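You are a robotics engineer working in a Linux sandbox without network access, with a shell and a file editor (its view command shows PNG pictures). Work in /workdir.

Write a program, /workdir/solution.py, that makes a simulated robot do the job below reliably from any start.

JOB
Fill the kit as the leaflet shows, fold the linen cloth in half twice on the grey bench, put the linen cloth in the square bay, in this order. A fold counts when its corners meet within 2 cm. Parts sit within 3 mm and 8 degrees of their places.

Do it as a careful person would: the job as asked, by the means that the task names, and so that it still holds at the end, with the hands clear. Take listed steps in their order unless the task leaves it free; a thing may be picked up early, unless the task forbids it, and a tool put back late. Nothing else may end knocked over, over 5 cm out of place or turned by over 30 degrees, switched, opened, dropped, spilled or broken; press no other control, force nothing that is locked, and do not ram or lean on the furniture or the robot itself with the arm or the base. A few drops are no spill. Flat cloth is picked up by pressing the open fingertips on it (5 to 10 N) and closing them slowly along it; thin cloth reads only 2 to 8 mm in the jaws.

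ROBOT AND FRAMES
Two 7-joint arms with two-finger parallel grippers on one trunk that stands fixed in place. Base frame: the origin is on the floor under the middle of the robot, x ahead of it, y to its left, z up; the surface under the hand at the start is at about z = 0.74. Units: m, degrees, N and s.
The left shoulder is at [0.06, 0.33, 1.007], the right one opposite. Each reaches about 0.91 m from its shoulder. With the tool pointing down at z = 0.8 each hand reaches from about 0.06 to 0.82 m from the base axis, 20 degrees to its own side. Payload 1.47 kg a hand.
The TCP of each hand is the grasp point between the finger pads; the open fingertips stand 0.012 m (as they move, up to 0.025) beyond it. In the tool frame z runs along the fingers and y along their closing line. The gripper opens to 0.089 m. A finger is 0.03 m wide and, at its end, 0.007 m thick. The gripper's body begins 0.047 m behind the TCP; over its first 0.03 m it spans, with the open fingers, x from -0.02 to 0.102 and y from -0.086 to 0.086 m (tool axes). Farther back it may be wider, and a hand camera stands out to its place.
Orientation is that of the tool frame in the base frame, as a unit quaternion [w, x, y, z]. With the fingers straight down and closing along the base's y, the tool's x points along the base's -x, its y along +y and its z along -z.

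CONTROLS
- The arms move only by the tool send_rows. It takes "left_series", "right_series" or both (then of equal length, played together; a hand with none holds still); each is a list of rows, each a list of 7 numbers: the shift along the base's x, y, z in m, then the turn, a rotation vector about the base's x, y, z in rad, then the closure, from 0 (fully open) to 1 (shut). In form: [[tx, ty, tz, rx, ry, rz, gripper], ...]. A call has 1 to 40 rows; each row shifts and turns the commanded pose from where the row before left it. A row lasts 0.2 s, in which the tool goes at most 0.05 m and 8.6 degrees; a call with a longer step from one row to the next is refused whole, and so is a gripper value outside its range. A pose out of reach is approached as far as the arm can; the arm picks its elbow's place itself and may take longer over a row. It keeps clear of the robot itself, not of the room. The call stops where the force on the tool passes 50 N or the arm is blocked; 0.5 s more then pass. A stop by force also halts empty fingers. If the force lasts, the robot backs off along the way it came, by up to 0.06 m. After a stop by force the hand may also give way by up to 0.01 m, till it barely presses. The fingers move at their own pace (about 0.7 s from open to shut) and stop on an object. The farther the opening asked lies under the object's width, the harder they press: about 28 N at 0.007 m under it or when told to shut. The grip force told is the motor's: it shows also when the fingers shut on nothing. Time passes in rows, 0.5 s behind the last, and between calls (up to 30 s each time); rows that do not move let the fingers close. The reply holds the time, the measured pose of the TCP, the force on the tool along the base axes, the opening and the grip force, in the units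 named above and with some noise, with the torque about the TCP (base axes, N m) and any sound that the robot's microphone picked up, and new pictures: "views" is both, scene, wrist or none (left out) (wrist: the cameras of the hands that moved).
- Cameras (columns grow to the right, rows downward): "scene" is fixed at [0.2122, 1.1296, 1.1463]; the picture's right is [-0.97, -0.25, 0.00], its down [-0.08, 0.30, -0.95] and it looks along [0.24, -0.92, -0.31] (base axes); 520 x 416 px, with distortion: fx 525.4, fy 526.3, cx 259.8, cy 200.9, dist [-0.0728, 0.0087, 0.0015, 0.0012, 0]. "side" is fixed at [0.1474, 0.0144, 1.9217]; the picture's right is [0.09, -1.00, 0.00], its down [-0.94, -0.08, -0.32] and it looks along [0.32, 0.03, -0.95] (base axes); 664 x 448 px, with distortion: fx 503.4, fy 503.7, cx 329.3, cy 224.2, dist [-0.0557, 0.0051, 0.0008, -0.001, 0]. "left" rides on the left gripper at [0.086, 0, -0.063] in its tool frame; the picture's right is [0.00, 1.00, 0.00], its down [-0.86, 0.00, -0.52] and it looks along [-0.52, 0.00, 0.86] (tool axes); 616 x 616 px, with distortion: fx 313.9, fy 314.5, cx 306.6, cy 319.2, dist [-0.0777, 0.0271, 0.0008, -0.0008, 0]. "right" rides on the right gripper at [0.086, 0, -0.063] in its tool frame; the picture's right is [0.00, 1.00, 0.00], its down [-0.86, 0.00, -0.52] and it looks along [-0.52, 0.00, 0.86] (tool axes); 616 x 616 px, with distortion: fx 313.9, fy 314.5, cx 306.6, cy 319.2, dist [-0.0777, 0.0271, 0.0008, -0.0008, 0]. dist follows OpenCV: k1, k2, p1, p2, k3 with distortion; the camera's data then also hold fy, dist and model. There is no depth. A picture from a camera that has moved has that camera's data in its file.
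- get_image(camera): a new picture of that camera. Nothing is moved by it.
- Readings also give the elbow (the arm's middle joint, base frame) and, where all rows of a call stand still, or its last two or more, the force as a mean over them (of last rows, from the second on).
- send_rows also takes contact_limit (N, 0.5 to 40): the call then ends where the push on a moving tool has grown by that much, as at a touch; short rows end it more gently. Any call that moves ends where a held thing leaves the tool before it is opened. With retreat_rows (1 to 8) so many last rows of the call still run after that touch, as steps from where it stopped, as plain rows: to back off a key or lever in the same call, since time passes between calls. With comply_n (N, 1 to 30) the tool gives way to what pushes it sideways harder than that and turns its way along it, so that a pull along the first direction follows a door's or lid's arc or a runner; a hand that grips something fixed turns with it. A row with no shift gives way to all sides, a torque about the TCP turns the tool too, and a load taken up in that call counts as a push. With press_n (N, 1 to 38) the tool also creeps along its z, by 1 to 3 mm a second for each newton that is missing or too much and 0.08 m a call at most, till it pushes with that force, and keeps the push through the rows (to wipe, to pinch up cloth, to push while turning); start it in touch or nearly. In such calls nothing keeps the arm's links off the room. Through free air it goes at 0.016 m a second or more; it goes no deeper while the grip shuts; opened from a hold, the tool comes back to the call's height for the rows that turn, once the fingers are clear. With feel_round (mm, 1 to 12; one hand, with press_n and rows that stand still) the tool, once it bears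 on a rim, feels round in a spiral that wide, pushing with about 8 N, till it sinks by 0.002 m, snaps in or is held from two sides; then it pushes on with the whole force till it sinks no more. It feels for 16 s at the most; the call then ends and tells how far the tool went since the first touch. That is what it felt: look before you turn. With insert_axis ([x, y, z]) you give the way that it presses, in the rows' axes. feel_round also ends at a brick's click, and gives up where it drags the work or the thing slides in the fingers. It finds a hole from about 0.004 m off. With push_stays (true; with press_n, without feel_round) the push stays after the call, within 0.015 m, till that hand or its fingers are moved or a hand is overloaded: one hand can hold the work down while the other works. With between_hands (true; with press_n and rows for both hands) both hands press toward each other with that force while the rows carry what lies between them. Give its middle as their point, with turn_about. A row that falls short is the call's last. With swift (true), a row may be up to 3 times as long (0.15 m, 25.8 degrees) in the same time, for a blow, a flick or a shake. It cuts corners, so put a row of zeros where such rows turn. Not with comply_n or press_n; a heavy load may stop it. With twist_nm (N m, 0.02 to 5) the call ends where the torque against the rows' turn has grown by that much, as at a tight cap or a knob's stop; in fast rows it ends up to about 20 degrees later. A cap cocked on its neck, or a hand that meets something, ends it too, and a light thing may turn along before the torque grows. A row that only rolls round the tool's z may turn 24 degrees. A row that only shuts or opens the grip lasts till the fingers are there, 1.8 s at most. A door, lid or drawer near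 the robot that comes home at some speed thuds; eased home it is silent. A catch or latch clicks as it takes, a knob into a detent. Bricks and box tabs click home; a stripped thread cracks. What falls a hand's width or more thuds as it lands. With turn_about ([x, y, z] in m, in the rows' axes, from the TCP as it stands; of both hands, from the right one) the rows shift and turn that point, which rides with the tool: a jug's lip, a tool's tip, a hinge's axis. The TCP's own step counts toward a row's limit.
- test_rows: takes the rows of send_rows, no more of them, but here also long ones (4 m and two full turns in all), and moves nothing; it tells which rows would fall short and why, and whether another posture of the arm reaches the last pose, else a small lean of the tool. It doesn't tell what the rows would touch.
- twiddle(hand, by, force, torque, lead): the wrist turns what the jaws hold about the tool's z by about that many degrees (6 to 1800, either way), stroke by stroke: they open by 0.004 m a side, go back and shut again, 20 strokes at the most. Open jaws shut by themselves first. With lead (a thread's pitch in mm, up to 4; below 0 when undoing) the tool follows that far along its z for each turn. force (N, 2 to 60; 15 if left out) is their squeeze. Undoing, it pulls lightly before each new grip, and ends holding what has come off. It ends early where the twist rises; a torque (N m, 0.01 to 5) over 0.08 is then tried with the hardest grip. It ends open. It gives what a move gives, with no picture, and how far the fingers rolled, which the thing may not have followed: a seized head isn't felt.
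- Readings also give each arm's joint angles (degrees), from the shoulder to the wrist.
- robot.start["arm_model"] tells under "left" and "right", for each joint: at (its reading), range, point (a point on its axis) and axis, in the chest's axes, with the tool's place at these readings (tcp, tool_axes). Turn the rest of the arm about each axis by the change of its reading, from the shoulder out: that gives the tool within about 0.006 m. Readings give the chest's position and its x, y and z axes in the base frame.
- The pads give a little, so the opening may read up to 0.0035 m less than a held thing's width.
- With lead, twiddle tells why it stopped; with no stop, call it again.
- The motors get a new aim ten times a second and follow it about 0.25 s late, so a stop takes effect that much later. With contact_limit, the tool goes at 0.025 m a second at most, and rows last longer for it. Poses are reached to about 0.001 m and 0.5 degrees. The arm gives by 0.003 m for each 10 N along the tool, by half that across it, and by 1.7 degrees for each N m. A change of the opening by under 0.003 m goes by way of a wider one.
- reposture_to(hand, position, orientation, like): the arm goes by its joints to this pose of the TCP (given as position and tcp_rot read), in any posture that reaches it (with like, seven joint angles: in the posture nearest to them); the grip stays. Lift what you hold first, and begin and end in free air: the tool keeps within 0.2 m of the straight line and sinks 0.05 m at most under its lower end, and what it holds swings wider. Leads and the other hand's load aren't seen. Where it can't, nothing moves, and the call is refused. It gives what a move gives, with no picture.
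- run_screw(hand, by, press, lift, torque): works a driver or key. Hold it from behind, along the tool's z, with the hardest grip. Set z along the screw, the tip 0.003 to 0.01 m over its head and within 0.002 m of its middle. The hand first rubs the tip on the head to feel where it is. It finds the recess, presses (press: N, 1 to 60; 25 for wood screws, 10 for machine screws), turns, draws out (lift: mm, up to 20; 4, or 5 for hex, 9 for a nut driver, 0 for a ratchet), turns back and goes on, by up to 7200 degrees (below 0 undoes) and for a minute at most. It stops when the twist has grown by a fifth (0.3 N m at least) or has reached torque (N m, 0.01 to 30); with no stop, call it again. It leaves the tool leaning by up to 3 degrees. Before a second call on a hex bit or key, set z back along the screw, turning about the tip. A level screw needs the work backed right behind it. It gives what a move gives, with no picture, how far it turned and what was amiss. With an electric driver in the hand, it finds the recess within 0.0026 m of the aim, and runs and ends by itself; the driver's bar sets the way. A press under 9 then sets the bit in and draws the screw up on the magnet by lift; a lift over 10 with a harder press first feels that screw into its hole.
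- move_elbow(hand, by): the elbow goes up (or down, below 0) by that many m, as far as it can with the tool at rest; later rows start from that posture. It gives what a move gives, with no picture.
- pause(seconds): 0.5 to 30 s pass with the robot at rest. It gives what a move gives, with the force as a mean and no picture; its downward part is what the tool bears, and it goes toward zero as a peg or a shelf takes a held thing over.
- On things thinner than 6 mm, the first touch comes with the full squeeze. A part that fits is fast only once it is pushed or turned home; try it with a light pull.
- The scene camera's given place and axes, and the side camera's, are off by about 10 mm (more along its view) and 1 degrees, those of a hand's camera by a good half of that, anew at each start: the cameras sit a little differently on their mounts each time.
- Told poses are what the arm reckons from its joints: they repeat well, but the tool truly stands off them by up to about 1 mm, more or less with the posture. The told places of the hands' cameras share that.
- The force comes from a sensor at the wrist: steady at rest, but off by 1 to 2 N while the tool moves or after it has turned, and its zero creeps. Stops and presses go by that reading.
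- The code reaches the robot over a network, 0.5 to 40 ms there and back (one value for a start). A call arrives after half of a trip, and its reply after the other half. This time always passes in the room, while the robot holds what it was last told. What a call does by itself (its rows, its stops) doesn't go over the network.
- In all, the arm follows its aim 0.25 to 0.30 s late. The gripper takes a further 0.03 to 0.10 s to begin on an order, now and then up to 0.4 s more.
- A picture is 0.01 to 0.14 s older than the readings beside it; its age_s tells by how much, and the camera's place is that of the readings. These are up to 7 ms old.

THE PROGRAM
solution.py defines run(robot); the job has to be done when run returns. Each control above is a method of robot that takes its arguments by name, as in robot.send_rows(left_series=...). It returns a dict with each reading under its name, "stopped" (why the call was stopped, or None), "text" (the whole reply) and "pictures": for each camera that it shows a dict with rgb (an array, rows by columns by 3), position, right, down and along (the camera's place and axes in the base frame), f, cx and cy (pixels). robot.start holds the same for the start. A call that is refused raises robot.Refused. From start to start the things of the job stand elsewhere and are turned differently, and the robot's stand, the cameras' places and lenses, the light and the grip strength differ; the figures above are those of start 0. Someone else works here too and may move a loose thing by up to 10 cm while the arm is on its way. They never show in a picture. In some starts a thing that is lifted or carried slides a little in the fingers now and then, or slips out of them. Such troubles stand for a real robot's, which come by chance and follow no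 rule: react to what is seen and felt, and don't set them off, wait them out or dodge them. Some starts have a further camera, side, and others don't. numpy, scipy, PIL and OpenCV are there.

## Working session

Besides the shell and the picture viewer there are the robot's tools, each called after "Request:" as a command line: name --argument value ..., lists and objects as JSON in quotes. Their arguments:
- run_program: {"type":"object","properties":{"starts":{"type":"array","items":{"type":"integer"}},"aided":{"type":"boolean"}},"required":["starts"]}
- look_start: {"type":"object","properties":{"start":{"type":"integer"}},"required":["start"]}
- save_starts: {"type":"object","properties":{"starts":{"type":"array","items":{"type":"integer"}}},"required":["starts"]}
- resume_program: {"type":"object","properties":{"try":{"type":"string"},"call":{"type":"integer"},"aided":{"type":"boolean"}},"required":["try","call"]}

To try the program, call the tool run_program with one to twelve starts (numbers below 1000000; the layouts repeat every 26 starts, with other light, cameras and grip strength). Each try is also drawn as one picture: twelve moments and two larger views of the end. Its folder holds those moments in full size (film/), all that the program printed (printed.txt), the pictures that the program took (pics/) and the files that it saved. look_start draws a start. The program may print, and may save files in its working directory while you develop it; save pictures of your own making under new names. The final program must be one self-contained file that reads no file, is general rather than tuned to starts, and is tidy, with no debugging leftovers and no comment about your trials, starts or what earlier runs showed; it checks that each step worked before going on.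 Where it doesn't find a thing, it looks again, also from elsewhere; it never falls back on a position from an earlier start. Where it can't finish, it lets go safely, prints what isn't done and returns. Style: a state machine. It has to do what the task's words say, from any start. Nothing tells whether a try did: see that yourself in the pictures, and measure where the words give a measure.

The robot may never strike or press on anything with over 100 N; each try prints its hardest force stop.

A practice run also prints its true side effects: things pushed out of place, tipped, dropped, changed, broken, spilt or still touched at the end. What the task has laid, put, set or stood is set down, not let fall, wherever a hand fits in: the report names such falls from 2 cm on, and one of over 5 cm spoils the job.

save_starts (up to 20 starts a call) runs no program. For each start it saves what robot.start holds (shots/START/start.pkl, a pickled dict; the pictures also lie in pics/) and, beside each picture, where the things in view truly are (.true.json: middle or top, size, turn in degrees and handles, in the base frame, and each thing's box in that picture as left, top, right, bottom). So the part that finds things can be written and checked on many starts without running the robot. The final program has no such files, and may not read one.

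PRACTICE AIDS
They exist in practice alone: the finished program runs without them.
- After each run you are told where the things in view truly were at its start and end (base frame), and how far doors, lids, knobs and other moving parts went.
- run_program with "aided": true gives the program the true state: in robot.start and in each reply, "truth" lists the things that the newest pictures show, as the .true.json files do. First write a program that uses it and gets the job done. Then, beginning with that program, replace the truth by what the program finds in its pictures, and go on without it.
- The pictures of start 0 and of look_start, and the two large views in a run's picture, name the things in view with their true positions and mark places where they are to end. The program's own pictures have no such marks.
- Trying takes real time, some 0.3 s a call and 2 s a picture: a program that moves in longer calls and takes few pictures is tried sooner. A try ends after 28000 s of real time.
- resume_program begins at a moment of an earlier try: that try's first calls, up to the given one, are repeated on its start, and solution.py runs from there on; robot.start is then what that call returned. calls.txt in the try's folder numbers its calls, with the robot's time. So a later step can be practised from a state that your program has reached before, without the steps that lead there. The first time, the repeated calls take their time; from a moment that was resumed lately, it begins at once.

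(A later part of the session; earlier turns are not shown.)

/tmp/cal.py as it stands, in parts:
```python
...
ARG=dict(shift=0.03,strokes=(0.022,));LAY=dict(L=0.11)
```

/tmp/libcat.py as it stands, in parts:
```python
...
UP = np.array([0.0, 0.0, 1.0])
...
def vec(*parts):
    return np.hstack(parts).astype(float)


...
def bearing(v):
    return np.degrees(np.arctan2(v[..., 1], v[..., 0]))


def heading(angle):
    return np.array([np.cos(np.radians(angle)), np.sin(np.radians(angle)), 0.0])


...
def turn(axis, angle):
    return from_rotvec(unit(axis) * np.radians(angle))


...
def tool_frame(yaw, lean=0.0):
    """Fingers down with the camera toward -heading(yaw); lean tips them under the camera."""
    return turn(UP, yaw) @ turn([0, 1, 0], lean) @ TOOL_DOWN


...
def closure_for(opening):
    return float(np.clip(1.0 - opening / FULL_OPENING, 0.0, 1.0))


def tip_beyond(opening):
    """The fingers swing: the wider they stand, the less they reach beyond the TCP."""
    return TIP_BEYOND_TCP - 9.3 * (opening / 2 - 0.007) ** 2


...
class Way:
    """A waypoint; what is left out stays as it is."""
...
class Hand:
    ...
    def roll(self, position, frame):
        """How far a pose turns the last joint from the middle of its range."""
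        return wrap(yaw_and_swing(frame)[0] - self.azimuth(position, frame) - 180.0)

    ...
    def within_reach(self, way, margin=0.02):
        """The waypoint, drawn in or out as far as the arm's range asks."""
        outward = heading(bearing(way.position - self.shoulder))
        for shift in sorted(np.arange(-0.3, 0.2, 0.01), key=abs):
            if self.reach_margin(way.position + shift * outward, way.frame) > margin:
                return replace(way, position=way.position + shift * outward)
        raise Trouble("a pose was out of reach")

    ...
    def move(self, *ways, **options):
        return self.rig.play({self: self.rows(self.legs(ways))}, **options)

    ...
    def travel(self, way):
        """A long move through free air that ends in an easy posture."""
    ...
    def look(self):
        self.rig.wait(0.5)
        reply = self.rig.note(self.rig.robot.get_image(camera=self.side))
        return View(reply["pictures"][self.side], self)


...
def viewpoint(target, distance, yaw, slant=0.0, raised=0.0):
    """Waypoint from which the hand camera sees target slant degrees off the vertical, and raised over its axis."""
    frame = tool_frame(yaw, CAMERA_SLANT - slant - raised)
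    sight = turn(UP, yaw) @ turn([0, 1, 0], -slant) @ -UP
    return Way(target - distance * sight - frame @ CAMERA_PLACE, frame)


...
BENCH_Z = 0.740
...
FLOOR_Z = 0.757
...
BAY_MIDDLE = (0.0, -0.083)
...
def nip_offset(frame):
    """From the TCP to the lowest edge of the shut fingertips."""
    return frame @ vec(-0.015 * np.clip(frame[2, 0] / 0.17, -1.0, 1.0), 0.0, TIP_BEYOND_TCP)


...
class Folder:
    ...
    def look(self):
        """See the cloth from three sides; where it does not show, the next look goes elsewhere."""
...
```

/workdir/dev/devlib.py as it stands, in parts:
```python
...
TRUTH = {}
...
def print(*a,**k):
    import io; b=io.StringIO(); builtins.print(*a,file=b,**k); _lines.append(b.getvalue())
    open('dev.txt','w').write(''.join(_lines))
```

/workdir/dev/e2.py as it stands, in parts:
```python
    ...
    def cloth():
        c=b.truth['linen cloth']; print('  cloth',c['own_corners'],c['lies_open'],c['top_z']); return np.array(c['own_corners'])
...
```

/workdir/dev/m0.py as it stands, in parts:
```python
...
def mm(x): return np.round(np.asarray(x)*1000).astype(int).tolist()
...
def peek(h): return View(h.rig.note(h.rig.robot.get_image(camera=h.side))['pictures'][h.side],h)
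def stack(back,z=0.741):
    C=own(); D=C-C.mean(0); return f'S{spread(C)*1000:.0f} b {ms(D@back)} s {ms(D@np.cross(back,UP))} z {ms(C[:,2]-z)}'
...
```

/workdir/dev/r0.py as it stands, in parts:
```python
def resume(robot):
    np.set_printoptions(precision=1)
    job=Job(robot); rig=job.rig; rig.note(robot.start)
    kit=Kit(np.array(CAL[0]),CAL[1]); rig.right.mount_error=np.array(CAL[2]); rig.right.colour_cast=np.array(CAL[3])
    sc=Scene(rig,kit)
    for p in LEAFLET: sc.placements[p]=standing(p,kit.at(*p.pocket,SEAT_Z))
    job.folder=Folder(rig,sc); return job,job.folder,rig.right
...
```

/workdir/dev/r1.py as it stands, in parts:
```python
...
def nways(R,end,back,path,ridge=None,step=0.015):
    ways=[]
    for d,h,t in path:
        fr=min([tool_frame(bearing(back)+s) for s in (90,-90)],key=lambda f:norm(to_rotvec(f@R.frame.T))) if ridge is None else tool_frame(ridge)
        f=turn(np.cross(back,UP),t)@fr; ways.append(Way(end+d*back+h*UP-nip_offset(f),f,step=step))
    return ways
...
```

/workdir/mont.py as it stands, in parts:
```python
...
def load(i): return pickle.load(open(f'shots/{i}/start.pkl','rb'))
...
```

```bash
cd /workdir && for f in dev/devlib.py dev/m0.py dev/m1.py dev/r0.py dev/r1.py dev/r2.py dev/r3.py dev/r4.py rs ex exn sh st mk.sh; do echo "#### $f"; cat $f; done
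```

```text
#### dev/devlib.py
# ---- development helpers ----
import pickle, time
np.set_printoptions(precision=4, suppress=True, linewidth=200)
TRUTH = {}
_note = Rig.note
def _note2(self, reply):
    for t in reply.get('truth') or []: TRUTH[t['name']] = t
    o = [l for l in reply['text'].split('\n') if not l.startswith(('left_', 'right_', 'chest', 't:', 'taken')) and 'joints allow' not in l and 'as much as was asked' not in l and 'stops so far' not in l and 'it sank and' not in l]
    if o: print('  !', reply.get('t'), o)
    return _note(self, reply)
Rig.note = _note2
LOG = []
_vinit = View.__init__
def _vinit2(self, picture, hand):
    _vinit(self, picture, hand)
    st = hand.rig.state
    if getattr(hand.rig, 'logging', True):
        pic = {k: v for k, v in picture.items() if k != 'rgb'}
        pic['png'] = cv2.imencode('.png', self.rgb)[1]
        LOG.append(dict(pic=pic, side=hand.side, tag=TAG[0], err=hand.mount_error.copy(), truth={t['name']: t for t in st.get('truth') or []},
                        state={k: v for k, v in st.items() if k not in ('pictures', 'truth', 'text')}))
View.__init__ = _vinit2
TAG = ['']
def dump():
    pickle.dump(LOG, open('log.pkl', 'wb'))
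def devrig(robot):
    rig = Rig(robot); rig.note(robot.start); return rig
def tr(name): return np.array(TRUTH[name]['centre'])
def own(tag=None, rig=None):
    c = TRUTH['linen cloth']
    if tag: print(tag, c['own_corners'], c['lies_open'], c['top_z'])
    return np.array(c['own_corners'])
def joints(h): print('  J', h.side, h.rig.state['t'], h.reading('joint angles'), 'elbow', h.reading('elbow'), 'err', np.round(h.measured()[0] - h.position, 4))
import builtins
_lines=[]
def print(*a,**k):
    import io; b=io.StringIO(); builtins.print(*a,file=b,**k); _lines.append(b.getvalue())
    open('dev.txt','w').write(''.join(_lines))
#### dev/m0.py
# cloth statistics
def mm(x): return np.round(np.asarray(x)*1000).astype(int).tolist()
def ms(x): return ','.join(map(str,mm(x)))
def spread(C): return norm(C[:,None]-C).max()
def pplan(p,kit):
    d=lambda s:','.join(map(str,s.attitude.tolist())); c=p.course
    return 'none' if c is None else f"c{p.cost:.1f} b{bearing(c.back):.0f} "+' '.join(d(a)+'>'+d(b) for a,b in zip(p.takes,p.carries))
def wrapm(cls,name,before=None,after=None):
    f=getattr(cls,name)
    def g(self,*a,**k):
        if before: before(self,*a,**k)
        r=f(self,*a,**k)
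        if after: after(self,r,*a,**k)
        return r
    setattr(cls,name,g)
def has(): return 'linen cloth' in TRUTH
def peek(h): return View(h.rig.note(h.rig.robot.get_image(camera=h.side))['pictures'][h.side],h)
def stack(back,z=0.741):
    C=own(); D=C-C.mean(0); return f'S{spread(C)*1000:.0f} b {ms(D@back)} s {ms(D@np.cross(back,UP))} z {ms(C[:,2]-z)}'
def _looked(F,r):
    m=F.cloth.map; b=F.box; s=f'  a{m.area/CLOTH_SIDE**2:.2f} {b.depth*1000:.0f}x{b.width*1000:.0f} f{m.area/b.depth/b.width:.2f}'
    if not has(): print(s); return
    C=own()
    if F.is_open():
        Q=m.quadrangle(b); Q=Q[[norm(Q-c).argmin() for c in C]]; sk=lambda C:(norm(C[0]-C[2])-norm(C[1]-C[3]))/2**.5*1000
        print(s,'skew %.0f true %.0f'%(sk(Q),sk(C)),'err',ms(norm(Q-C)))
    elif 0.45<m.area/CLOTH_SIDE**2<0.6 and b.depth<0.17:
        o=np.argsort(C@b.across); P=[sorted(o[:2]),sorted(o[2:])]
        print(s,'STRIP',' '.join(f'{i}{j} al {mm((C[i]-C[j])@b.across)} bk {mm((C[i]-C[j])@b.back)}' for i,j in P),'z',ms(C[:,2]-0.741))
    elif spread(C)<0.08: print(s,'PACKET',stack(b.back))
    else: print(s,' '.join(f"{'S' if k.striped else 'p'}{k.score*100:.0f}/c{norm(C-k.tip).argmin()}:{norm(C-k.tip).min()*1000:.0f}" for k in F.cloth.corners[:4]))
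wrapm(Folder,'look',after=_looked)
def _carry(F,p,last=None):
    s=''
    if has() and len(p.pinches)==1 and p.pinches[0].opening>0.08:
        h=p.pinches[0].hand; peek(h); s=' legs '+ms((own()-h.position)@heading(p.pinches[0].ridge+90))
    print('  ',pplan(p,F.kit),'jaw',' '.join(f'{q.hand.opening*1000:.1f}' for q in p.pinches)+s)
wrapm(Folder,'carry',before=_carry)
def _st(F,r,packet):
    b=packet.box(heading(F.kit.yaw)); P=F.kit.from_base(packet.outline)[:,:2]-BAY_MIDDLE
    s=f'  bay {r} {b.depth*1000:.0f}x{b.width*1000:.0f} f{packet.area/b.depth/b.width:.2f} {ms(P.min(0))} {ms(P.max(0))}'
    if has(): s+=f" FINAL {stack(heading(-45),FLOOR_Z)} at {ms((F.kit.from_base(own().mean(0))[:2]-BAY_MIDDLE))}"
    print(s)
wrapm(Folder,'is_stowed',after=_st)
QUIET=('next_part','put_part','find_cloth','sight_left','sight_right','check_bay')
def spy(job):
    for st in State:
        n=st.name.lower()
        if hasattr(job,n):
            def wrapf(f,n):
                def g():
                    TAG[0]=n+(' '+job.part.name if job.part else '')
                    if n not in QUIET: print(round(job.rig.state['t']),TAG[0])
                    return f()
                return g
            setattr(job,n,wrapf(getattr(job,n),n))
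def main(robot,prepare=None):
    np.set_printoptions(precision=1)
    job=Job(robot); job.rig.note(robot.start)
    if prepare: prepare(job)
    spy(job)
    try: job.run(); print('END',round(job.rig.state['t']))
    except Exception:
        import traceback; print(traceback.format_exc()[-900:])
    finally: dump()
def cloth_only(job,most=14):
    def sr():
        job.rig.left.travel(parked(job.rig.left,None)); kit=job.sight(job.rig.right); sc=Scene(job.rig,kit)
        print('CAL',repr((kit.middle.round(5).tolist(),round(float(kit.yaw),3),job.rig.right.mount_error.round(5).tolist(),job.rig.right.colour_cast.round(3).tolist())))
        for p in LEAFLET: sc.placements[p]=standing(p,kit.at(*p.pocket,SEAT_Z))
        job.folder=Folder(job.rig,sc); return State.FIND_CLOTH
    job.sight_right=sr; job.check_kit=lambda: State.END
    RULES[State.FIND_CLOTH]=(most,State.FIND_CLOTH)
#### dev/m1.py
def prep(job):
    cloth_only(job,8)
    def cb():
        job.folder.is_stowed(job.folder.look_into_bay()); return State.END
    def f2():
        job.folder.fold_twice(); return State.STOW_CLOTH
    job.check_bay=cb; job.fold_twice=f2
def run(robot): main(robot,prep)
#### dev/r0.py
def resume(robot):
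    np.set_printoptions(precision=1)
    job=Job(robot); rig=job.rig; rig.note(robot.start)
    kit=Kit(np.array(CAL[0]),CAL[1]); rig.right.mount_error=np.array(CAL[2]); rig.right.colour_cast=np.array(CAL[3])
    sc=Scene(rig,kit)
    for p in LEAFLET: sc.placements[p]=standing(p,kit.at(*p.pocket,SEAT_Z))
    job.folder=Folder(rig,sc); return job,job.folder,rig.right
def guarded(f):
    def g(robot):
        try: f(robot)
        except Exception:
            import traceback; print(traceback.format_exc()[-700:])
        finally: dump()
    return g
def peek(h): return View(h.rig.note(h.rig.robot.get_image(camera=h.side))['pictures'][h.side],h)
def tbox():
    C=own(); m=np.array(TRUTH['linen cloth']['centre']); u=unit((C[2]+C[3]-C[0]-C[1])*(1,1,0)); b=np.cross(UP,u); b*=np.sign(b@(C.mean(0)-m))
    return Box(vec((C.mean(0)-0.065*b)[:2],BENCH_Z),b,0.14,0.28)
def ends(tag,box,h):
    peek(h); C=own()-box.middle; print(f'  {tag} {h.opening*1000:.1f}',mm(C@box.across),'depth',mm(C@box.back),'top',mm(TRUTH['linen cloth']['top_z']-0.74))
def hang(tag,box,h):
    h.rig.wait(0.8); peek(h); C=own()-(h.position+nip_offset(h.frame)); print(f'  {tag} {h.opening*1000:.1f} len',mm(np.sqrt(np.maximum(norm(C)**2-0.065**2,0))),'z',mm(-C[:,2]),'depth',mm(C@box.back),'side',mm(C@box.across))
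DOWN=dict(insert_axis=[0.0,0.0,-1.0])
def tips(M,fr,h,o): return Way(M+h*UP-nip_offset(fr)+(TIP_BEYOND_TCP-tip_beyond(o))*fr[:,2],fr,closure_for(o),step=0.015)
#### dev/r1.py
def gather(R,box,strokes,snap=0.03,force=9.0,shift=0.0,log=False,op=0.088,hold=0.0):
    fr=min([tool_frame(bearing(box.back)+s) for s in (0,180)],key=lambda f:abs(R.roll(box.middle,f))); M=box.middle+shift*box.back
    R.move(Way(vec(R.position[:2],max(R.position[2],0.85))),Way(M+0.1*UP,fr,closure_for(op)),tips(M,fr,0.006,op))
    for o in strokes:
        R.move(Way(rows=8),Way(closure=closure_for(o),rows=int((op-o)/0.003)),Way(rows=2),press_n=force,**DOWN)
        if log: ends('gathered',box,R)
        R.move(Way(R.position+0.012*UP,rows=2),Way(R.position+0.012*UP,closure=closure_for(op),rows=4),tips(M,fr,0.006,op))
    R.move(Way(rows=8),Way(closure=closure_for(snap),rows=int((op-snap)/0.003)),Way(rows=2),press_n=force,**DOWN)
    if log: ends('gathered',box,R)
    R.move(Way(closure=closure_for(hold)),Way(rows=3),press_n=force,**DOWN); ends('shut',box,R)
    R.move(Way(R.position+0.08*UP,step=0.015),Way(R.position+0.15*UP,step=0.02)); hang('hang',box,R)
def nways(R,end,back,path,ridge=None,step=0.015):
    ways=[]
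    for d,h,t in path:
        fr=min([tool_frame(bearing(back)+s) for s in (90,-90)],key=lambda f:norm(to_rotvec(f@R.frame.T))) if ridge is None else tool_frame(ridge)
        f=turn(np.cross(back,UP),t)@fr; ways.append(Way(end+d*back+h*UP-nip_offset(f),f,step=step))
    return ways
def rel(tag,h,back,shot=True):
    if shot: peek(h)
    C=own(); D=C-C.mean(0); print(f'  {tag} {h.opening*1000:.1f} S{spread(C)*1000:.0f} back',mm(D@back),'side',mm(D@np.cross(back,UP)),'z',mm(C[:,2]-0.741),'top',mm(TRUTH['linen cloth']['top_z']-0.74),TRUTH['linen cloth']['lies_open'])
def laydown(F,R,L,tilt=35,low=0.012,endx=0.0):
    back=heading(F.kit.yaw-90); end=F.kit.at(endx,-0.30,BENCH_Z); run=0.21
    w=nways(R,end,back,[(run+0.02,L+0.07,tilt),(run,L+0.02,tilt),(run*.75,L*.8,tilt),(run*.5,L*.57,tilt),(run*.25,L*.33,tilt),(0,low,tilt)])
    R.move(w[0],Way(rows=4),*w[1:]); rel('down',R,back)
    p=w[-1].position-0.07*w[-1].frame[:,2]
    R.move(Way(closure=closure_for(0.035),rows=6),Way(rows=2),Way(p,step=0.008),Way(p+0.05*UP))
    R.move(R.within_reach(viewpoint(end+0.04*back,0.22,-180,10,12))); R.move(Way(closure=0.0),Way(rows=2)); rel('free',R,back); F.back=back
    return ClothMap.of_bench(peek(R),F.kit)
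def ostow(F,R,m,inset=0.03,op=0.04,high=0.06,force=8,tilt=25):
    box=m.box(F.back); C=own().mean(0); s=np.sign((C-box.middle)@box.across); O=box.at(-1,-s); back=unit(box.at(1,s)-O); N=O+inset*back
    print('  box',mm([box.depth,box.width]))
    fr=min([tool_frame(bearing(back)+a) for a in (90,-90)],key=lambda f:abs(R.roll(N,f)))
    R.move(Way(N+0.1*UP,fr,closure_for(op)),tips(N,fr,0.016,op))
    R.move(Way(rows=10),Way(closure=closure_for(HOLD_OPENING),rows=int(op/0.003)),Way(rows=3),press_n=force,**DOWN); rel('held',R,F.back)
    k=F.kit; to=k.at(*BAY_MIDDLE,FLOOR_Z); bk=unit(heading(k.yaw-90)+np.sign(back[0])*heading(k.yaw)); end=to-(0.099-inset-0.012)*bk
    R.move(Way(R.position+0.04*UP-0.02*back,step=0.01),Way(R.position+0.2*UP,step=0.02),Way(rows=3)); rel('hang',R,F.back)
    w=nways(R,end,bk,[(0.2,0.22,0),(0.2,0.17,10),(0.15,0.13,tilt),(0.09,0.08,tilt),(0.04,0.04,tilt),(0,0.012,tilt)])
    R.move(w[0],Way(rows=4),*w[1:]); rel('down',R,F.back)
    p=w[-1].position-0.06*w[-1].frame[:,2]
    R.move(Way(closure=closure_for(0.03),rows=6),Way(rows=2),Way(p,step=0.008),Way(p+0.05*UP))
    R.move(R.within_reach(viewpoint(to,0.22,-180,10,12))); R.move(Way(closure=0.0),Way(rows=2)); rel('bay',R,F.back)
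#### dev/r2.py
@guarded
def run(robot):
    global FOLD_PATH,BAY_PATH,TOP_HALF_SHORTER
    job,F,R=resume(robot); F.back=heading(180); F.last_seen=F.kit.at(-0.08,-0.36,BENCH_Z); F.look()
    FOLD_PATH=ARG.get('fold',FOLD_PATH); BAY_PATH=ARG.get('bay',BAY_PATH); TOP_HALF_SHORTER=ARG.get('shift',TOP_HALF_SHORTER)
    wrapm(Folder,'slip_off',before=lambda F,p:(peek(R),print('  down',stack(p.course.back))))
    F.fold_twice(); F.look(); F.stow(); F.is_stowed(F.look_into_bay())
#### dev/r3.py
@guarded
def run(robot):
    global FOLD_END
    job,F,R=resume(robot); F.back=heading(180); F.last_seen=F.kit.at(-0.08,-0.36,BENCH_Z); F.look()
    FOLD_END=(0.0,-0.36)
    wrapm(Folder,'slip_off',before=lambda F,p:(peek(R),print('  down',stack(p.course.back))))
    F.fold_twice(); F.look(); b=F.box
    for yaw,sl in ((-180,62),(-90,62)):
        R.travel(R.within_reach(viewpoint(b.at(-0.5,0),0.2,yaw,sl,12))); R.look()
    R.travel(Way(b.middle+0.15*UP,tool_frame(-180))); R.look(); print(TRUTH['linen cloth']['top_z'])
#### dev/r4.py
def legs(tag,box,h):
    peek(h); C=own()-box.middle; print(f'  {tag} {h.opening*1000:.1f} L',ms(C@box.across),'d',ms(C@box.back),'top',mm(TRUTH['linen cloth']['top_z']-0.74))
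def gather2(R,box,strokes=(0.04,0.03),force=9.0,shift=0.0,along=0.0,op=0.088,up=0.006,rows=1,log=True,lean=0):
    fr=min([tool_frame(bearing(box.back)+s) for s in (0,180)],key=lambda f:abs(R.roll(box.middle,f))); M=box.middle+shift*box.back+along*box.across
    R.move(Way(vec(R.position[:2],max(R.position[2],0.85))),Way(M+0.1*UP,fr,closure_for(op)),tips(M,fr,0.006,op))
    for i,o in enumerate(strokes):
        if i: R.move(Way(R.position+0.012*UP,rows=2),Way(R.position+0.012*UP,closure=closure_for(op),rows=4),tips(M,fr,0.006,op))
        R.move(Way(rows=8),Way(closure=closure_for(o),rows=int((op-o)/0.003)),Way(rows=2),press_n=force,**DOWN)
    if log: legs('gath',box,R)
    if up: R.move(Way(R.position+(up+0.003)*UP,rows=2),Way(closure=1.0,rows=rows),Way(rows=3))
    else: R.move(Way(closure=1.0),Way(rows=3),press_n=force,**DOWN)
    legs('shut',box,R)
    R.move(Way(R.position+0.08*UP,step=0.015),Way(R.position+0.15*UP,step=0.02)); R.rig.wait(0.8); peek(R)
    C=own()-(R.position+nip_offset(R.frame)); print(f'  hang {R.opening*1000:.1f} z',ms(-C[:,2]),'d',ms(C@box.back),'side',ms(C@box.across))
def laydown2(F,R,L=0.09,tilt=35,low=0.012,endy=-0.36,run=0.21):
    back=heading(F.kit.yaw-90); end=F.kit.at(0,endy,BENCH_Z)
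    w=nways(R,end,back,[(run+0.02,L+0.07,tilt),(run,L+0.02,tilt),(run*.75,L*.8,tilt),(run*.5,L*.57,tilt),(run*.25,L*.33,tilt),(0,low,tilt)])
    R.move(w[0],Way(rows=4),*w[1:]); peek(R); print('  down',stack(back))
    p=w[-1].position-0.07*w[-1].frame[:,2]
    R.move(Way(closure=closure_for(0.035),rows=6),Way(rows=2),Way(p,step=0.008),Way(p+0.05*UP))
    R.move(R.within_reach(viewpoint(end+0.04*back,0.2,-180,10,12))); R.move(Way(closure=0.0),Way(rows=2)); peek(R); print('  free',stack(back),'top',mm(TRUTH['linen cloth']['top_z']-0.74))
@guarded
def run(robot):
    job,F,R=resume(robot); peek(R); box=tbox(); print(ARG); gather2(R,box,**ARG); laydown2(F,R,**LAY)
#### rs
#!/bin/bash
# rs run script [python line] : build for a resume
cd /workdir; grep CAL runs/$1/dev.txt | sed 's/CAL /CAL=/' > /tmp/cal.py; echo "$3" >> /tmp/cal.py; ./mk.sh dev/m0.py dev/r0.py dev/r1.py /tmp/cal.py $2 >/dev/null
#### ex
#!/bin/bash
cd /workdir; r=$(ls -dt runs/*/ | head -1); echo $r; grep -v "^  ! [0-9.]* \['hardest" $r/dev.txt | cut -c1-200; date +%T
#### exn
#!/bin/bash
# exn n [slice] [cols] [width]: dev.txt and views of the newest n runs
cd /workdir; R=$(ls -dt runs/*/ | head -$1 | tac); for r in $R; do echo $r; grep -v "^  ! [0-9.]* \['hardest" $r/dev.txt | cut -c1-200; done; date +%T
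cat > /tmp/sh.py <<F
from off import *
V=[v for r in """$R""".split() for v in views('/workdir/'+r+'log.pkl')[${2:-:}]]
save('a',[v.rgb for v in V],${3:-4},${4:-340})
F
./py /tmp/sh.py
#### sh
#!/bin/bash
# sh [cols] [width] : logged views of the newest run
cd /workdir; r=$(ls -dt runs/*/ | head -1); cat > /tmp/sh.py <<F
from off import *
V=views('/workdir/${r}log.pkl'); V=V[${3:-:}]
save('a',[v.rgb for v in V],${1:-3},${2:-400})
F
./py /tmp/sh.py
#### st
#!/bin/bash
# st runprefix : dev.txt of all starts of a run, repeats dropped
cd /workdir; for r in $(ls -d runs/$1* | sort -t t -k3 -n); do echo "== ${r#runs/}"; grep -v -e ^CAL $r/dev.txt | sed "s/, 'hardest press[^']*'//; /^  ! [0-9.]* \['hardest/d; s/ out of reach, approached as far as the arm can//" | awk '{k=$0; gsub(/[0-9.]/,"",k); if (k ~ /ecover|ECOVER|!/ && ++n[k]>2) next; print}' | cut -c1-${W:-170} | ${G:-cat}; done; date
#### mk.sh
#!/bin/bash
cd /workdir; cat src/*.py dev/devlib.py "$@" > solution.py; python3 -m py_compile solution.py && date
```

```bash
cd /workdir && cat src/d_kit.py | head -120; cat src/c_camera.py
```

```text
# --------------------------------------------------------------------------
# The kit, its parts and the bench around it
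# --------------------------------------------------------------------------
# Places are in the kit's frame: origin under its middle, x away from the robot.

BENCH_Z = 0.740
BOARD_Z = 0.752
FLOOR_Z = 0.757
SEAT_Z = 0.760
RAIL_Z = 0.760
RIM_Z = 0.772
BENCH_FRONT = -0.167
BENCH_END = -0.652
LEAFLET_X = (0.186, 0.339)
LEAFLET_Y = (-0.112, 0.308)
LEAFLET_TOP = 1.017
BOARD_X = (-0.147, 0.383)
BOARD_Y = (-0.197, 0.393)
KIT_X, KIT_Y = (-0.118, 0.118), (-0.178, 0.178)
BAY_X, BAY_Y = (-0.087, 0.087), (-0.170, 0.004)
BAY_MIDDLE = (0.0, -0.083)
RAIL_X = (-0.065, 0.065)
WOOD = (215, 185, 135)
WOOD_HUE = (0.24, -0.48)
OWN, PALE, EITHER = range(3)


@dataclass(frozen=True)
class Shape:
    """A turned part, in mm from its foot."""
    bands: tuple  # lower height and radius, upper height and radius, finish
    discs: tuple  # height, radius and finish of circles that show from above
    spot: float  # height of the middle of its coloured bulk
    holds: tuple  # where to grip: height on the part, and how far behind the fingertips; the best first
    pocket_mm: float

    @property
    def height(self):
        return self.bands[-1][2] / 1000.0

    @property
    def radius(self):
        return max(band[3] for band in self.bands) / 1000.0


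JAR = Shape(((0, 16, 19, 16, PALE), (19, 17, 29, 17, OWN)), ((29, 17, OWN),), 25, ((24, 7), (26, 5)), 17.5)
MOULD = Shape(((0, 22, 22, 22, OWN),), ((22, 22, OWN), (22, 15, OWN)), 18, ((20, 3.5),), 22.5)
BEAKER = Shape(((0, 16.5, 40, 17.3, OWN),), ((40, 17.3, OWN), (40, 14.3, OWN)), 26, ((30, 11), (32, 7), (26, 5)), 17.5)
TINT = Shape(((0, 11.3, 40, 11.3, EITHER), (45, 8, 55, 8, PALE), (55, 5, 70, 2.8, OWN)), (), 32, ((31, 11), (34, 6)), 12)
GLOSS = Shape(((0, 12, 43, 12, OWN), (43, 8.8, 78, 8.8, PALE)), ((78, 8.8, PALE),), 24, ((34, 11), (37, 6)), 12.5)
RESIN = Shape(((0, 13.8, 52, 13.8, OWN), (57, 10, 70, 10, OWN), (70, 6.5, 94, 2, OWN)), (), 36, ((41, 11), (45, 6)), 14.5)


@dataclass(frozen=True)
class Part:
    name: str
    shape: Shape
    hue: object  # two colour axes as in tones(), or "black" or "white"
    row: int
    column: int
    mark: tuple  # colour of its pocket's floor

    @property
    def pocket(self):
        return 0.081 - 0.054 * self.row, 0.1445 - 0.054 * self.column

    @property
    def pocket_radius(self):
        return self.shape.pocket_mm / 1000.0

    @property
    def sunk(self):
        """The part as much as shows of it in its pocket."""
        lowest = (1000.0 * (RIM_Z - SEAT_Z), *self.shape.bands[0][1:])
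        return replace(self, shape=replace(self.shape, bands=(lowest, *self.shape.bands[1:])))


LEAFLET = (
    Part("yellow tint bottle", TINT, (0.44, -2.6), 0, 2, (170, 130, 30)),
    Part("small resin bottle", RESIN, "black", 0, 1, (45, 38, 38)),
    Part("red tint bottle", TINT, (2.35, -0.26), 0, 0, (145, 35, 32)),
    Part("blue gel jar", JAR, (-0.62, 0.40), 1, 2, (85, 125, 165)),
    Part("gloss bottle", GLOSS, (-0.8, -0.28), 1, 1, (45, 105, 95)),
    Part("purple gel jar", JAR, (0.60, 0.92), 1, 0, (120, 75, 145)),
    Part("green gel jar", JAR, (-0.39, -0.95), 2, 2, (100, 130, 65)),
    Part("beige gel jar", JAR, (0.24, -0.48), 2, 1, (160, 130, 90)),
    Part("pink gel jar", JAR, (0.77, 0.21), 2, 0, (180, 95, 110)),
    Part("ring mould", MOULD, "white", 3, 2, (160, 150, 140)),
    Part("mixing beaker", BEAKER, (1.45, -1.85), 3, 0, (160, 85, 35)),
)


@dataclass
class Kit:
    """Where the kit stands."""
    middle: np.ndarray
    yaw: float

    def to_base(self, points):
        return np.asarray(points, float) @ turn(UP, self.yaw).T + vec(self.middle, 0.0)

    def from_base(self, points):
        return (np.asarray(points, float) - vec(self.middle, 0.0)) @ turn(UP, self.yaw)

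    def at(self, x, y, z):
        return self.to_base(vec(x, y, z))

    def may_hold_parts(self, points, on_kit):
        """Whether the points lie over the bench, and off the leaflet's stand and, if asked, the kit."""
        x, y, _ = np.moveaxis(self.from_base(points), -1, 0)
        under_leaflet = (x > LEAFLET_X[0]) & (y > LEAFLET_Y[0]) & (y < LEAFLET_Y[1])
        return (x > BENCH_FRONT - 0.007) & ~under_leaflet & (on_kit | (self.surface(points) <= BOARD_Z))

    def surface(self, points, margin=0.0):
        """Height of what is under the points, with each step moved outward by margin."""
        x, y, _ = np.moveaxis(self.from_base(points), -1, 0)

        def within(xs, ys, grown):
            return (x > xs[0] - grown) & (x < xs[1] + grown) & (y > ys[0] - grown) & (y < ys[1] + grown)

# --------------------------------------------------------------------------
# Cameras
# --------------------------------------------------------------------------

CAMERA_PLACE = np.array([0.086, 0.0, -0.063])
CAMERA_SLANT = 31.0


def viewpoint(target, distance, yaw, slant=0.0, raised=0.0):
    """Waypoint from which the hand camera sees target slant degrees off the vertical, and raised over its axis."""
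    frame = tool_frame(yaw, CAMERA_SLANT - slant - raised)
    sight = turn(UP, yaw) @ turn([0, 1, 0], -slant) @ -UP
    return Way(target - distance * sight - frame @ CAMERA_PLACE, frame)


class View:
    """A picture from a hand camera, placed with that hand's calibration."""

    def __init__(self, picture, hand):
        self.rgb = np.ascontiguousarray(picture["rgb"][:, :, :3])
        self.hand = hand
        self.tool_position, self.tool_frame = hand.measured()
        self.opening = hand.opening
        self.told_place = vec(picture["position"])
        axes = np.array([picture["right"], picture["down"], picture["along"]], float).T
        self.told_axes = Rotation.from_matrix(axes).as_matrix()
        self.focal = vec(picture["f"], picture.get("fy", picture["f"]))
        self.centre = vec(picture["cx"], picture["cy"])
        self.distortion = vec(picture.get("dist", np.zeros(5)))
        self.calibrate(hand.mount_error)

    def calibrate(self, error):
        self.place = self.told_place + self.told_axes @ error[:3]
        self.axes = self.told_axes @ from_rotvec(error[3:6])

    def project(self, points):
        local = (np.asarray(points) - self.place) @ self.axes
        depth = np.maximum(local[..., 2], 1e-3)
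        x, y = np.clip(local[..., 0] / depth, -3, 3), np.clip(local[..., 1] / depth, -3, 3)
        k1, k2, p1, p2, k3 = self.distortion
        square = np.minimum(x * x + y * y, 2.5)
        radial = 1 + square * (k1 + square * (k2 + square * k3))
        bent = np.stack([x * radial + 2 * p1 * x * y + p2 * (square + 2 * x * x),
                         y * radial + p1 * (square + 2 * y * y) + 2 * p2 * x * y], -1)
        return bent * self.focal + self.centre

    def rays(self, pixels):
        pixels = np.asarray(pixels, float)
        matrix = np.array([[self.focal[0], 0, self.centre[0]], [0, self.focal[1], self.centre[1]], [0, 0, 1]])
        flat = cv2.undistortPoints(pixels.reshape(-1, 1, 2), matrix, self.distortion).reshape(-1, 2)
        local = np.column_stack([flat, np.ones(len(flat))])
        return unit(local @ self.axes.T).reshape(*pixels.shape[:-1], 3)

    def on_level(self, pixels, z):
        rays = self.rays(pixels)
        return self.place + rays * ((z - self.place[2]) / np.minimum(rays[..., 2], -1e-3))[..., None]

    @cached_property
    def clear(self):
        """1 where the picture shows the room, 0 on its border and on the hand's own gripper."""
        mask = np.zeros(self.rgb.shape[:2], np.float32)
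        mask[4:-4, 4:-4] = 1.0
        for box in gripper_boxes(self.opening)[:-2]:
            corners = np.array(list(itertools.product(*(box + [[-0.001], [0.001]]).T)))
            corners[:, 2] = np.maximum(corners[:, 2], -0.07)
            pixels = self.project(self.tool_position + corners @ self.tool_frame.T)
            cv2.fillConvexPoly(mask, cv2.convexHull(pixels.astype(np.int32)), 0.0)
        return mask

    @cached_property
    def smooth(self):
        return blur(self.rgb.astype(np.float32), 0.7)

    @cached_property
    def tones(self):
        """The picture in tones(), less the colour cast and its general brightness."""
        picture = tones(self.smooth)
        level = np.percentile(picture[::4, ::4, 0][self.clear[::4, ::4] > 0], 65)
        return picture - np.float32([level, *self.hand.colour_cast])

    def sample(self, image, points):
        return sample(image, self.project(points))


def tones(rgb):
    """Brightness and two colour axes, in which a colour cast is a mere offset."""
    red, green, blue = np.moveaxis(np.log(np.asarray(rgb, np.float32) + 12.0), -1, 0)
    return np.stack([(red + green + blue) / 3.0, 2.0 * (red - green), 2.0 * (blue - green)], -1)


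def ramp(values, zero_at, one_at):
    return np.clip((values - zero_at) / (one_at - zero_at), 0.0, 1.0)


def blur(image, sigma):
    return cv2.GaussianBlur(image, (0, 0), sigma)


def sample(image, pixels):
    """Bilinear values at (column, row) places; zero outside the image."""
    flat = np.asarray(pixels, np.float32).reshape(-1, 2)
    padded = np.zeros((-(-len(flat) // 1024), 1024, 2), np.float32)
    padded.reshape(-1, 2)[:len(flat)] = flat
    values = cv2.remap(image, padded, None, cv2.INTER_LINEAR)
    return values.reshape(-1, *image.shape[2:])[:len(flat)].reshape(np.shape(pixels)[:-1] + image.shape[2:])
```

```bash
cd /workdir && for r in runs/07[6-9]* runs/08*; do echo "== $r"; grep -v -e ^CAL -e "^  ! " $r/dev.txt | cut -c1-150; done; grep -h STRIP runs/*/dev.txt | sort -u | cut -c1-120 | head -40
```

```text
== runs/076_start9
  flat 88.8 [-137, -138, 136, 140] depth [67, 63, 66, 64] top 14
  gathered 40.4 [-115, -115, 113, 117] depth [64, 61, 61, 60] top 31
  gathered 30.0 [-88, -87, 85, 88] depth [61, 58, 58, 57] top 43
  shut 12.0 [-81, -80, 77, 82] depth [60, 57, 54, 57] top 44
  hang 12.0 len [90, 88, 75, 84] z [95, 97, 79, 92] depth [58, 52, 58, 54] side [-5, -8, 19, 4]
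== runs/077_start9
  flat 88.8 [-137, -138, 136, 140] depth [67, 63, 66, 64] top 14
  shut 12.0 [-83, -82, 75, 80] depth [60, 57, 54, 57] top 44
  hang 11.6 len [93, 89, 77, 87] z [96, 95, 79, 94] depth [60, 56, 60, 54] side [-4, -5, 21, 5]
  down 11.2 S22 back [6, 6, -15, 4] side [4, -2, 4, -6] z [2, 3, 0, 0] top 44 0.21
  free 88.8 S22 back [5, 6, -15, 3] side [4, -1, 4, -6] z [2, 3, 0, 0] top 20 0.25
  box [150, 147]
  held 2.4 S21 back [5, 5, -15, 4] side [5, 0, 2, -8] z [2, 3, 0, 0] top 26 0.25
  hang 2.4 S31 back [11, 10, -19, -1] side [-3, 1, 1, 2] z [32, 40, 39, 42] top 207 0.1
k (most recent call last):
  File "solution.py", line 2252, in g
    try: f(robot)
         ~^^^^^^^
  File "solution.py", line 2314, in run
    if STOW is not None: ostow(F,R,m,**STOW)
                         ~~~~~^^^^^^^^^^^^^^
  File "solution.py", line 2306, in ostow
    R.move(w[0],Way(rows=4),*w[1:]); rel('down',R,F.back)
    ~~~~~~^^^^^^^^^^^^^^^^^^^^^^^^^
  File "solution.py", line 271, in move
    return self.rig.play({self: self.rows(self.legs(ways))}, **options)
           ~~~~~~~~~~~~~^^^^^^^^^^^^^^^^^^^^^^^^^^^^^^^^^^^^^^^^^^^^^^^
  File "solution.py", line 352, in play
    raise Trouble(reply["stopped"] or "a pose was out of reach")
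<run_path>.Trouble: a pose was out of reach

== runs/078_start9
  flat 88.8 [-137, -138, 136, 140] depth [67, 63, 66, 64] top 14
  shut 18.0 [-86, -85, 82, 91] depth [58, 55, 52, 52] top 41
                                          ~~~~~~^^^^^^^^^^^^^
  File "solution.py", line 2279, in gather
    R.move(Way(R.position+0.08*UP,step=0.015),Way(R.position+0.15*UP,step=0.02)); hang('hang',box,R)
    ~~~~~~^^^^^^^^^^^^^^^^^^^^^^^^^^^^^^^^^^^^^^^^^^^^^^^^^^^^^^^^^^^^^^^^^^^^^^
  File "solution.py", line 271, in move
    return self.rig.play({self: self.rows(self.legs(ways))}, **options)
           ~~~~~~~~~~~~~^^^^^^^^^^^^^^^^^^^^^^^^^^^^^^^^^^^^^^^^^^^^^^^
  File "solution.py", line 352, in play
    raise Trouble(reply["stopped"] or "a pose was out of reach")
<run_path>.Trouble: stopped in row 6 (right hand): the held thing left the tool; the commanded pose is now the measured one

== runs/079_start0
right [  1.3  24.4  -1.5 104.6   0.9  51.   -0.6] [ 0.2291 -0.3281  1.2519] [ 0.2289 -0.3301  1.2523]
right [ -7.    4.3   3.2 133.   -0.4  42.5 -93.7] [ 0.1339 -0.336   1.295 ] [ 0.1345 -0.3351  1.2953]
right [ 10.1  18.6  -1.5 113.3   0.8  48.   78. ] [ 0.201  -0.3059  1.2682] [ 0.2018 -0.3083  1.268 ]
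right [ -5.6 -13.   -1.6 152.   17.3  30.4 -51.3] [ 0.0451 -0.3299  1.3041] [ 0.0463 -0.3274  1.3046]
73g 74g 76g 76Xg 76Xg 78g 79g 81Xg 85g 88g 88g 92g 93g 93Xg 94g 94Xg 96g 97g 98 99g 99 100g 101Xg 101 102g 104 108 109 110g 110 111g 113 114g 115g 115
left hand would fall short: row 2 (row 2: the arm would meet the other arm; short by 0.005 m and 0.0 degrees; no clear posture reaches the last pose f
== runs/080_start9
  a0.51 141x280 f0.94 STRIP 01 al 0 bk 4 23 al -4 bk 1 z 2,2,3,0
   c0.0 b-90 0,0,0>0,0,0 jaw 9.6 legs 84,84,-70,-75
  down S29 b 6,0,-16,9 s 5,-11,10,-4 z 4,5,0,0
  a0.25 144x136 f0.94 PACKET S29 b 6,1,-16,9 s 5,-10,10,-5 z 4,5,0,0
   c0.0 b-45 0,0,0>0,0,0 jaw 2.7
  down S99 b 4,-4,-6,6 s -41,-25,57,10 z 39,30,48,35
  bay False 43x187 f0.62 74,-95 117,92 FINAL S99 b 5,-3,-7,5 s -41,-26,58,9 z 24,14,32,20 at 65,-61
== runs/081_start9
  a0.51 141x280 f0.94 STRIP 01 al 0 bk 4 23 al -4 bk 1 z 2,2,3,0
   c0.0 b-90 0,0,0>0,0,0 jaw 6.4 legs 75,75,-81,-89
  down S29 b -10,-4,-4,18 s 4,-4,6,-5 z 7,6,0,3
  a0.27 156x137 f0.90 PACKET S29 b -9,-6,-3,18 s 4,-4,5,-5 z 7,7,0,3
0.767
== runs/082_start9
{'shift': 0.03}
  gath 30.0 L -82,-81,76,80 d 69,66,76,76 top 40
  shut 8.0 L -87,-84,59,86 d 72,69,90,80 top 41
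  hang 3.6 z 88,81,44,119 d 48,47,67,42 side -14,-19,12,-6
  down S95 b 8,4,-50,39 s -2,-3,20,-14 z 5,5,5,5
  free S101 b 9,5,-54,40 s -2,-3,21,-15 z 4,4,6,5 top 40
== runs/083_start9
{'shift': 0.03, 'strokes': (0.022,)}
  gath 22.0 L -103,-102,96,100 d 69,66,74,74 top 27
  shut 3.2 L -95,-88,91,104 d 74,73,76,75 top 32
  hang 3.2 z 106,99,100,117 d 47,39,47,38 side -9,-10,12,0
  down S26 b -2,-7,-6,15 s 10,0,1,-11 z 3,6,0,1
  free S27 b -2,-6,-6,14 s 10,2,0,-12 z 3,5,0,0 top 35
  a0.51 141x280 f0.94 STRIP 01 al 0 bk 4 23 al -4 bk 1 z 2,2,3,0
```

```bash
cd /workdir && cat runs/083*/printed.txt | head -20; ls runs/083*; cat > /tmp/a.py <<F
import pickle
L=pickle.load(open('runs/081_start9/log.pkl','rb'))
print(L[-1]['truth']['linen cloth'])
F
python3 /tmp/a.py; for f in g0 h0 j0 j2 k1; do echo "## $f"; head -12 dev/$f.py | cut -c1-200; done
```

```text
calls.txt
dev.txt
film
film.png
log.pkl
pics
printed.txt
solution.py
{'name': 'linen cloth', 'centre': [0.563, -0.35, 0.744], 'corners': [[0.5, -0.276, 0.742], [0.507, -0.433, 0.744], [0.632, -0.419, 0.741], [0.632, -0.298, 0.741]], 'top_z': 0.767, 'own_corners': [[0.497, -0.406, 0.748], [0.505, -0.409, 0.748], [0.496, -0.412, 0.741], [0.507, -0.433, 0.744]], 'lies_open': 0.27}
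## g0
def rcal(rig):
    hand=rig.right; TAG[0]='rcal'
    hand.travel(Way(vec(0.45,0.05,LOOK_Z),tool_frame(-150,15)))
    views=[hand.look()]
    score,kit,_=match_pockets(views[0],LEAFLET,(0.45,0.1),0.3); print('score',score,kit)
    for y,yaw in ((0.09,-50),(0.09,-130),(0.09,-210)):
        hand.move(hand.within_reach(viewpoint(kit.at(0.0,y,RIM_Z),0.25,yaw,25.0))); views.append(hand.look())
    kit,hand.mount_error=calibrate(views,kit.at(0.0,0.09,0.0)); hand.colour_cast=colour_cast(views,kit)
    print('kit',(kit.middle-tr('class kit')[:2])*1000,kit.yaw,hand.mount_error*1000,hand.colour_cast)
    return kit
def short(tag):
    C=own(); c=TRUTH['linen cloth']; print(tag,c['lies_open'],c['top_z'],'z',(C[:,2]*1000-741).round().astype(int).tolist(),' '.join(f'{i}{j}:{norm(C[i]-C[j])*1000:.0f}' for i in range(4) for j in ran
## h0
def pplan(p,kit):
    d=lambda s:tuple(s.attitude.tolist()); c=p.course
    return 'none' if c is None else f"cost {p.cost:.1f} back {bearing(c.back):.0f} n{len(c.path)} end {kit.from_base(c.path[-2])[:2].round(2)} {[(d(a),d(b)) for a,b in zip(p.takes,p.carries)]}"
def _take3(self,p,st):
    _take(self,p,st); h=p.hand; print('  take',h.side,round(self.rig.state['t']),((h.position+nip_offset(h.frame)-p.point)*1000).round(1),round(h.opening*1000,1),h.reading('gripper_force'))
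Folder.take=_take3
_lay=Folder.lay
def _lay2(self,p): print('  plan',pplan(p,self.kit)); _lay(self,p)
Folder.lay=_lay2
def flook(F,tag,corners=False,**k):
    TAG[0]=tag; cl=F.look(**k); C=short(tag); b=cl.map.box(F.back)
    f=lambda k:f"{'S' if k.striped else 'p'}{k.score:.2f}/{(k.tip[2]-BENCH_Z)*1000:.0f}/c{norm(C-k.tip).argmin()}:{norm(C-k.tip).min()*1000:.0f}"
## j0
def diag(tag):
    C=own(); print(tag,'02 %.0f 13 %.0f'%(norm(C[0]-C[2])*1000,norm(C[1]-C[3])*1000),'sides',[round(norm(C[i]-C[(i+1)%4])*1000) for i in range(4)],'z',(C[:,2]*1000-741).round().tolist(),C[:,:2].round(
@guarded
def run(robot):
    rig,F=resumed(robot); L,R=rig.left,rig.right; F.back=heading(180); cl=flook(F,'laid'); diag('before'); C=own()
    a,b=sorted([C[1],C[3]],key=lambda p:norm(p-L.shoulder)); d=unit((a-b)*(1,1,0))
    ends={}
    for h,p,s in ((R,b,-1),(L,a,1)):
        p=vec((p-s*0.05*d)[:2],BENCH_Z); pin=Pinch(h,p,bearing(d)+90,0.004,0,60.0)
        st=min(F.stances(pin,(p,p+HOVER*UP,p+s*0.02*d),pin.ridge,[np.eye(3)]*3),key=lambda s:s.cost+abs(s.attitude[2])/10); print(st.attitude)
        F.approach(pin,st); h.move(st.way(0,0.004,step=0.015)); ends[h]=s*d
    rig.together({h:[Way(rows=8),Way(h.position+0.02*e,step=0.003),Way(rows=3)] for h,e in ends.items()},press_n=6,insert_axis=[0,0,-1])
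## j2
def nway(p,fr0,back,tilt,**k):
    f=turn(np.cross(back,UP),tilt)@fr0; return Way(vec(p)-nip_offset(f),f,**k)
def grab(F,M,ridge,op,snap_,sweep=np.zeros(3),force=10,tilt=0.0,back=None):
    R=F.rig.right; fr0=min([tool_frame(ridge+s) for s in (0,180)],key=lambda f:abs(R.roll(M,f))); fr=fr0 if not tilt else turn(np.cross(back,UP),tilt)@fr0
    pos=lambda p,h,o=0.0: p+h*UP-nip_offset(fr)+(TIP_BEYOND_TCP-tip_beyond(o))*fr[:,2]*(o>0)
    A=M+sweep
    R.move(Way(vec(R.position[:2],max(R.position[2],0.83))),Way(pos(A,0.07),fr,closure_for(op)),Way(pos(A,0.007,op),step=0.015))
    R.move(Way(rows=8),Way(R.position-sweep*(1-snap_/op),closure=closure_for(max(snap_,HOLD_OPENING)),rows=int((op-snap_)/0.003)),Way(rows=2),Way(closure=1.0),Way(rows=3),press_n=force,insert_axis=[0,
    print('  grab',round(R.opening*1000,1),'z',round((R.position+nip_offset(fr))[2]*1000-740,1)); TAG[0]='mid'; R.look(); short('  held'); return fr0
def drag(F,fr0,back,end,pts,tilt,z):
    R=F.rig.right; W=lambda d,h,t,**k: nway(vec(end[:2],z)+d*back+h*UP,fr0,back,t,**k)
    for i,(d,h,t) in enumerate(pts):
## k1
def truepl(p):
    t=TRUTH[p.name]; return np.array(t['centre']),t['tilt']
_gs=grip_seen
def grip_seen(grip,view):
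    g,s=_gs(grip,view); c,t=truepl(grip.part); tg=(c-view.tool_position)@view.tool_frame
    print(f'   inhand {s:.2f} d',(g.middle-grip.middle)*1000,'ang',round(angle_between(g.axis,grip.axis),1),'true-prior',(tg-grip.middle)*1000,t); LOG[-1]['grip']=(grip.part.name,grip.middle,grip.axis
_ps=pocket_shift
def pocket_shift(*a):
    s=_ps(*a); print('   shift',s*1000); return s
def run(robot):
    rig=devrig(robot); L,R=rig.left,rig.right
    np.set_printoptions(precision=1)
```

```bash
cd /workdir && cat runs/081_start9/calls.txt | tail -22 | cut -c1-120; grep CAL runs/075_start9/dev.txt; cat > dev/r5.py <<'F'
def show(tag,R,back,z=0.741):
    peek(R); print(f'  {tag} {R.opening*1000:.1f}',stack(back,z),'top',mm(TRUTH['linen cloth']['top_z']-0.74))
def pad_pose(P,fr,o,low):
    """TCP pose with the lower pad's edge at P"""
    return P-fr@vec(0,low*o/2,tip_beyond(o))
def regrip(F,R,tilt=45,op=0.04,depth=0.003,side=0.0,hold=0.0,rise=0.0,rows=10,drag=0.05):
    b=F.box; back=b.back; m=F.cloth.map
    loc=(m.outline-b.middle)@np.array([back,b.across]).T
    near=(abs(loc[:,1]-side)<0.015)&(loc[:,0]<0); front=b.middle+np.median(loc[near,0])*back+side*b.across
    fr=turn(np.cross(back,UP),tilt)@min([tool_frame(bearing(back)+s) for s in (90,-90)],key=lambda f:abs(R.roll(front,f)))
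    low=-np.sign(fr[2,1]); P=front+depth*back+(0.001+0.0075*np.sin(np.radians(tilt)))*UP
    at=pad_pose(P,fr,op,low)
    R.travel(Way(at-0.04*back+0.12*UP,fr))
    R.move(Way(at-0.03*back+0.01*UP,closure=closure_for(op),step=0.02),Way(at-0.02*back,step=0.01),Way(at,step=0.005),Way(rows=2)); show('at',R,back)
    R.move(Way(at+rise*UP,closure=closure_for(hold),rows=rows),Way(rows=3)); show('shut',R,back)
    k=F.kit; bk=heading(k.yaw-90); end=k.at(*BAY_MIDDLE,FLOOR_Z)-0.066*bk
    nip=R.position+nip_offset(R.frame); d=(nip-end)@bk
    R.move(Way(R.position+(BENCH_Z+drag-nip[2])*UP-0.025*back,step=0.005)); show('up',R,back)
    w=nways(R,end,bk,[(0.16,BENCH_Z+drag-FLOOR_Z,tilt),(0.05,BENCH_Z+drag-FLOOR_Z,tilt),(0.0,0.022,tilt)],step=0.01)
    R.move(*w); show('down',R,back,FLOOR_Z)
    p=w[-1].position-0.06*w[-1].frame[:,2]
    R.move(Way(closure=closure_for(0.03),rows=6),Way(rows=2),Way(p,step=0.008),Way(p+0.05*UP))
    R.move(R.within_reach(viewpoint(k.at(*BAY_MIDDLE,FLOOR_Z),0.22,-180,10,12))); R.move(Way(closure=0.0),Way(rows=2)); show('bay',R,back,FLOOR_Z)
@guarded
def run(robot):
    job,F,R=resume(robot); F.back=heading(-90); F.last_seen=F.kit.at(0,-0.41,BENCH_Z); F.look(); print(ARG); regrip(F,R,**ARG)
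F
./rs 075_start9 dev/r5.py "ARG=dict()"
```

```text
178 366.7 s send_rows
179 366.8 s get_image
180 372.0 s send_rows
181 373.0 s send_rows
182 374.4 s reposture_to
183 375.4 s pause
184 375.5 s get_image
185 377.8 s reposture_to
186 378.8 s pause
187 378.8 s get_image
188 381.1 s reposture_to
189 382.1 s pause
190 382.1 s get_image
191 385.2 s reposture_to
192 386.3 s pause
193 386.3 s get_image
194 388.0 s reposture_to
195 389.1 s pause
196 389.1 s get_image
197 390.8 s reposture_to
198 391.8 s pause
199 391.8 s get_image
CAL ([0.56245, 0.02735], 0.043, [0.00415, 0.00107, 0.00271, 0.00531, 0.0008, 0.00682], [-0.092, 0.009])
```

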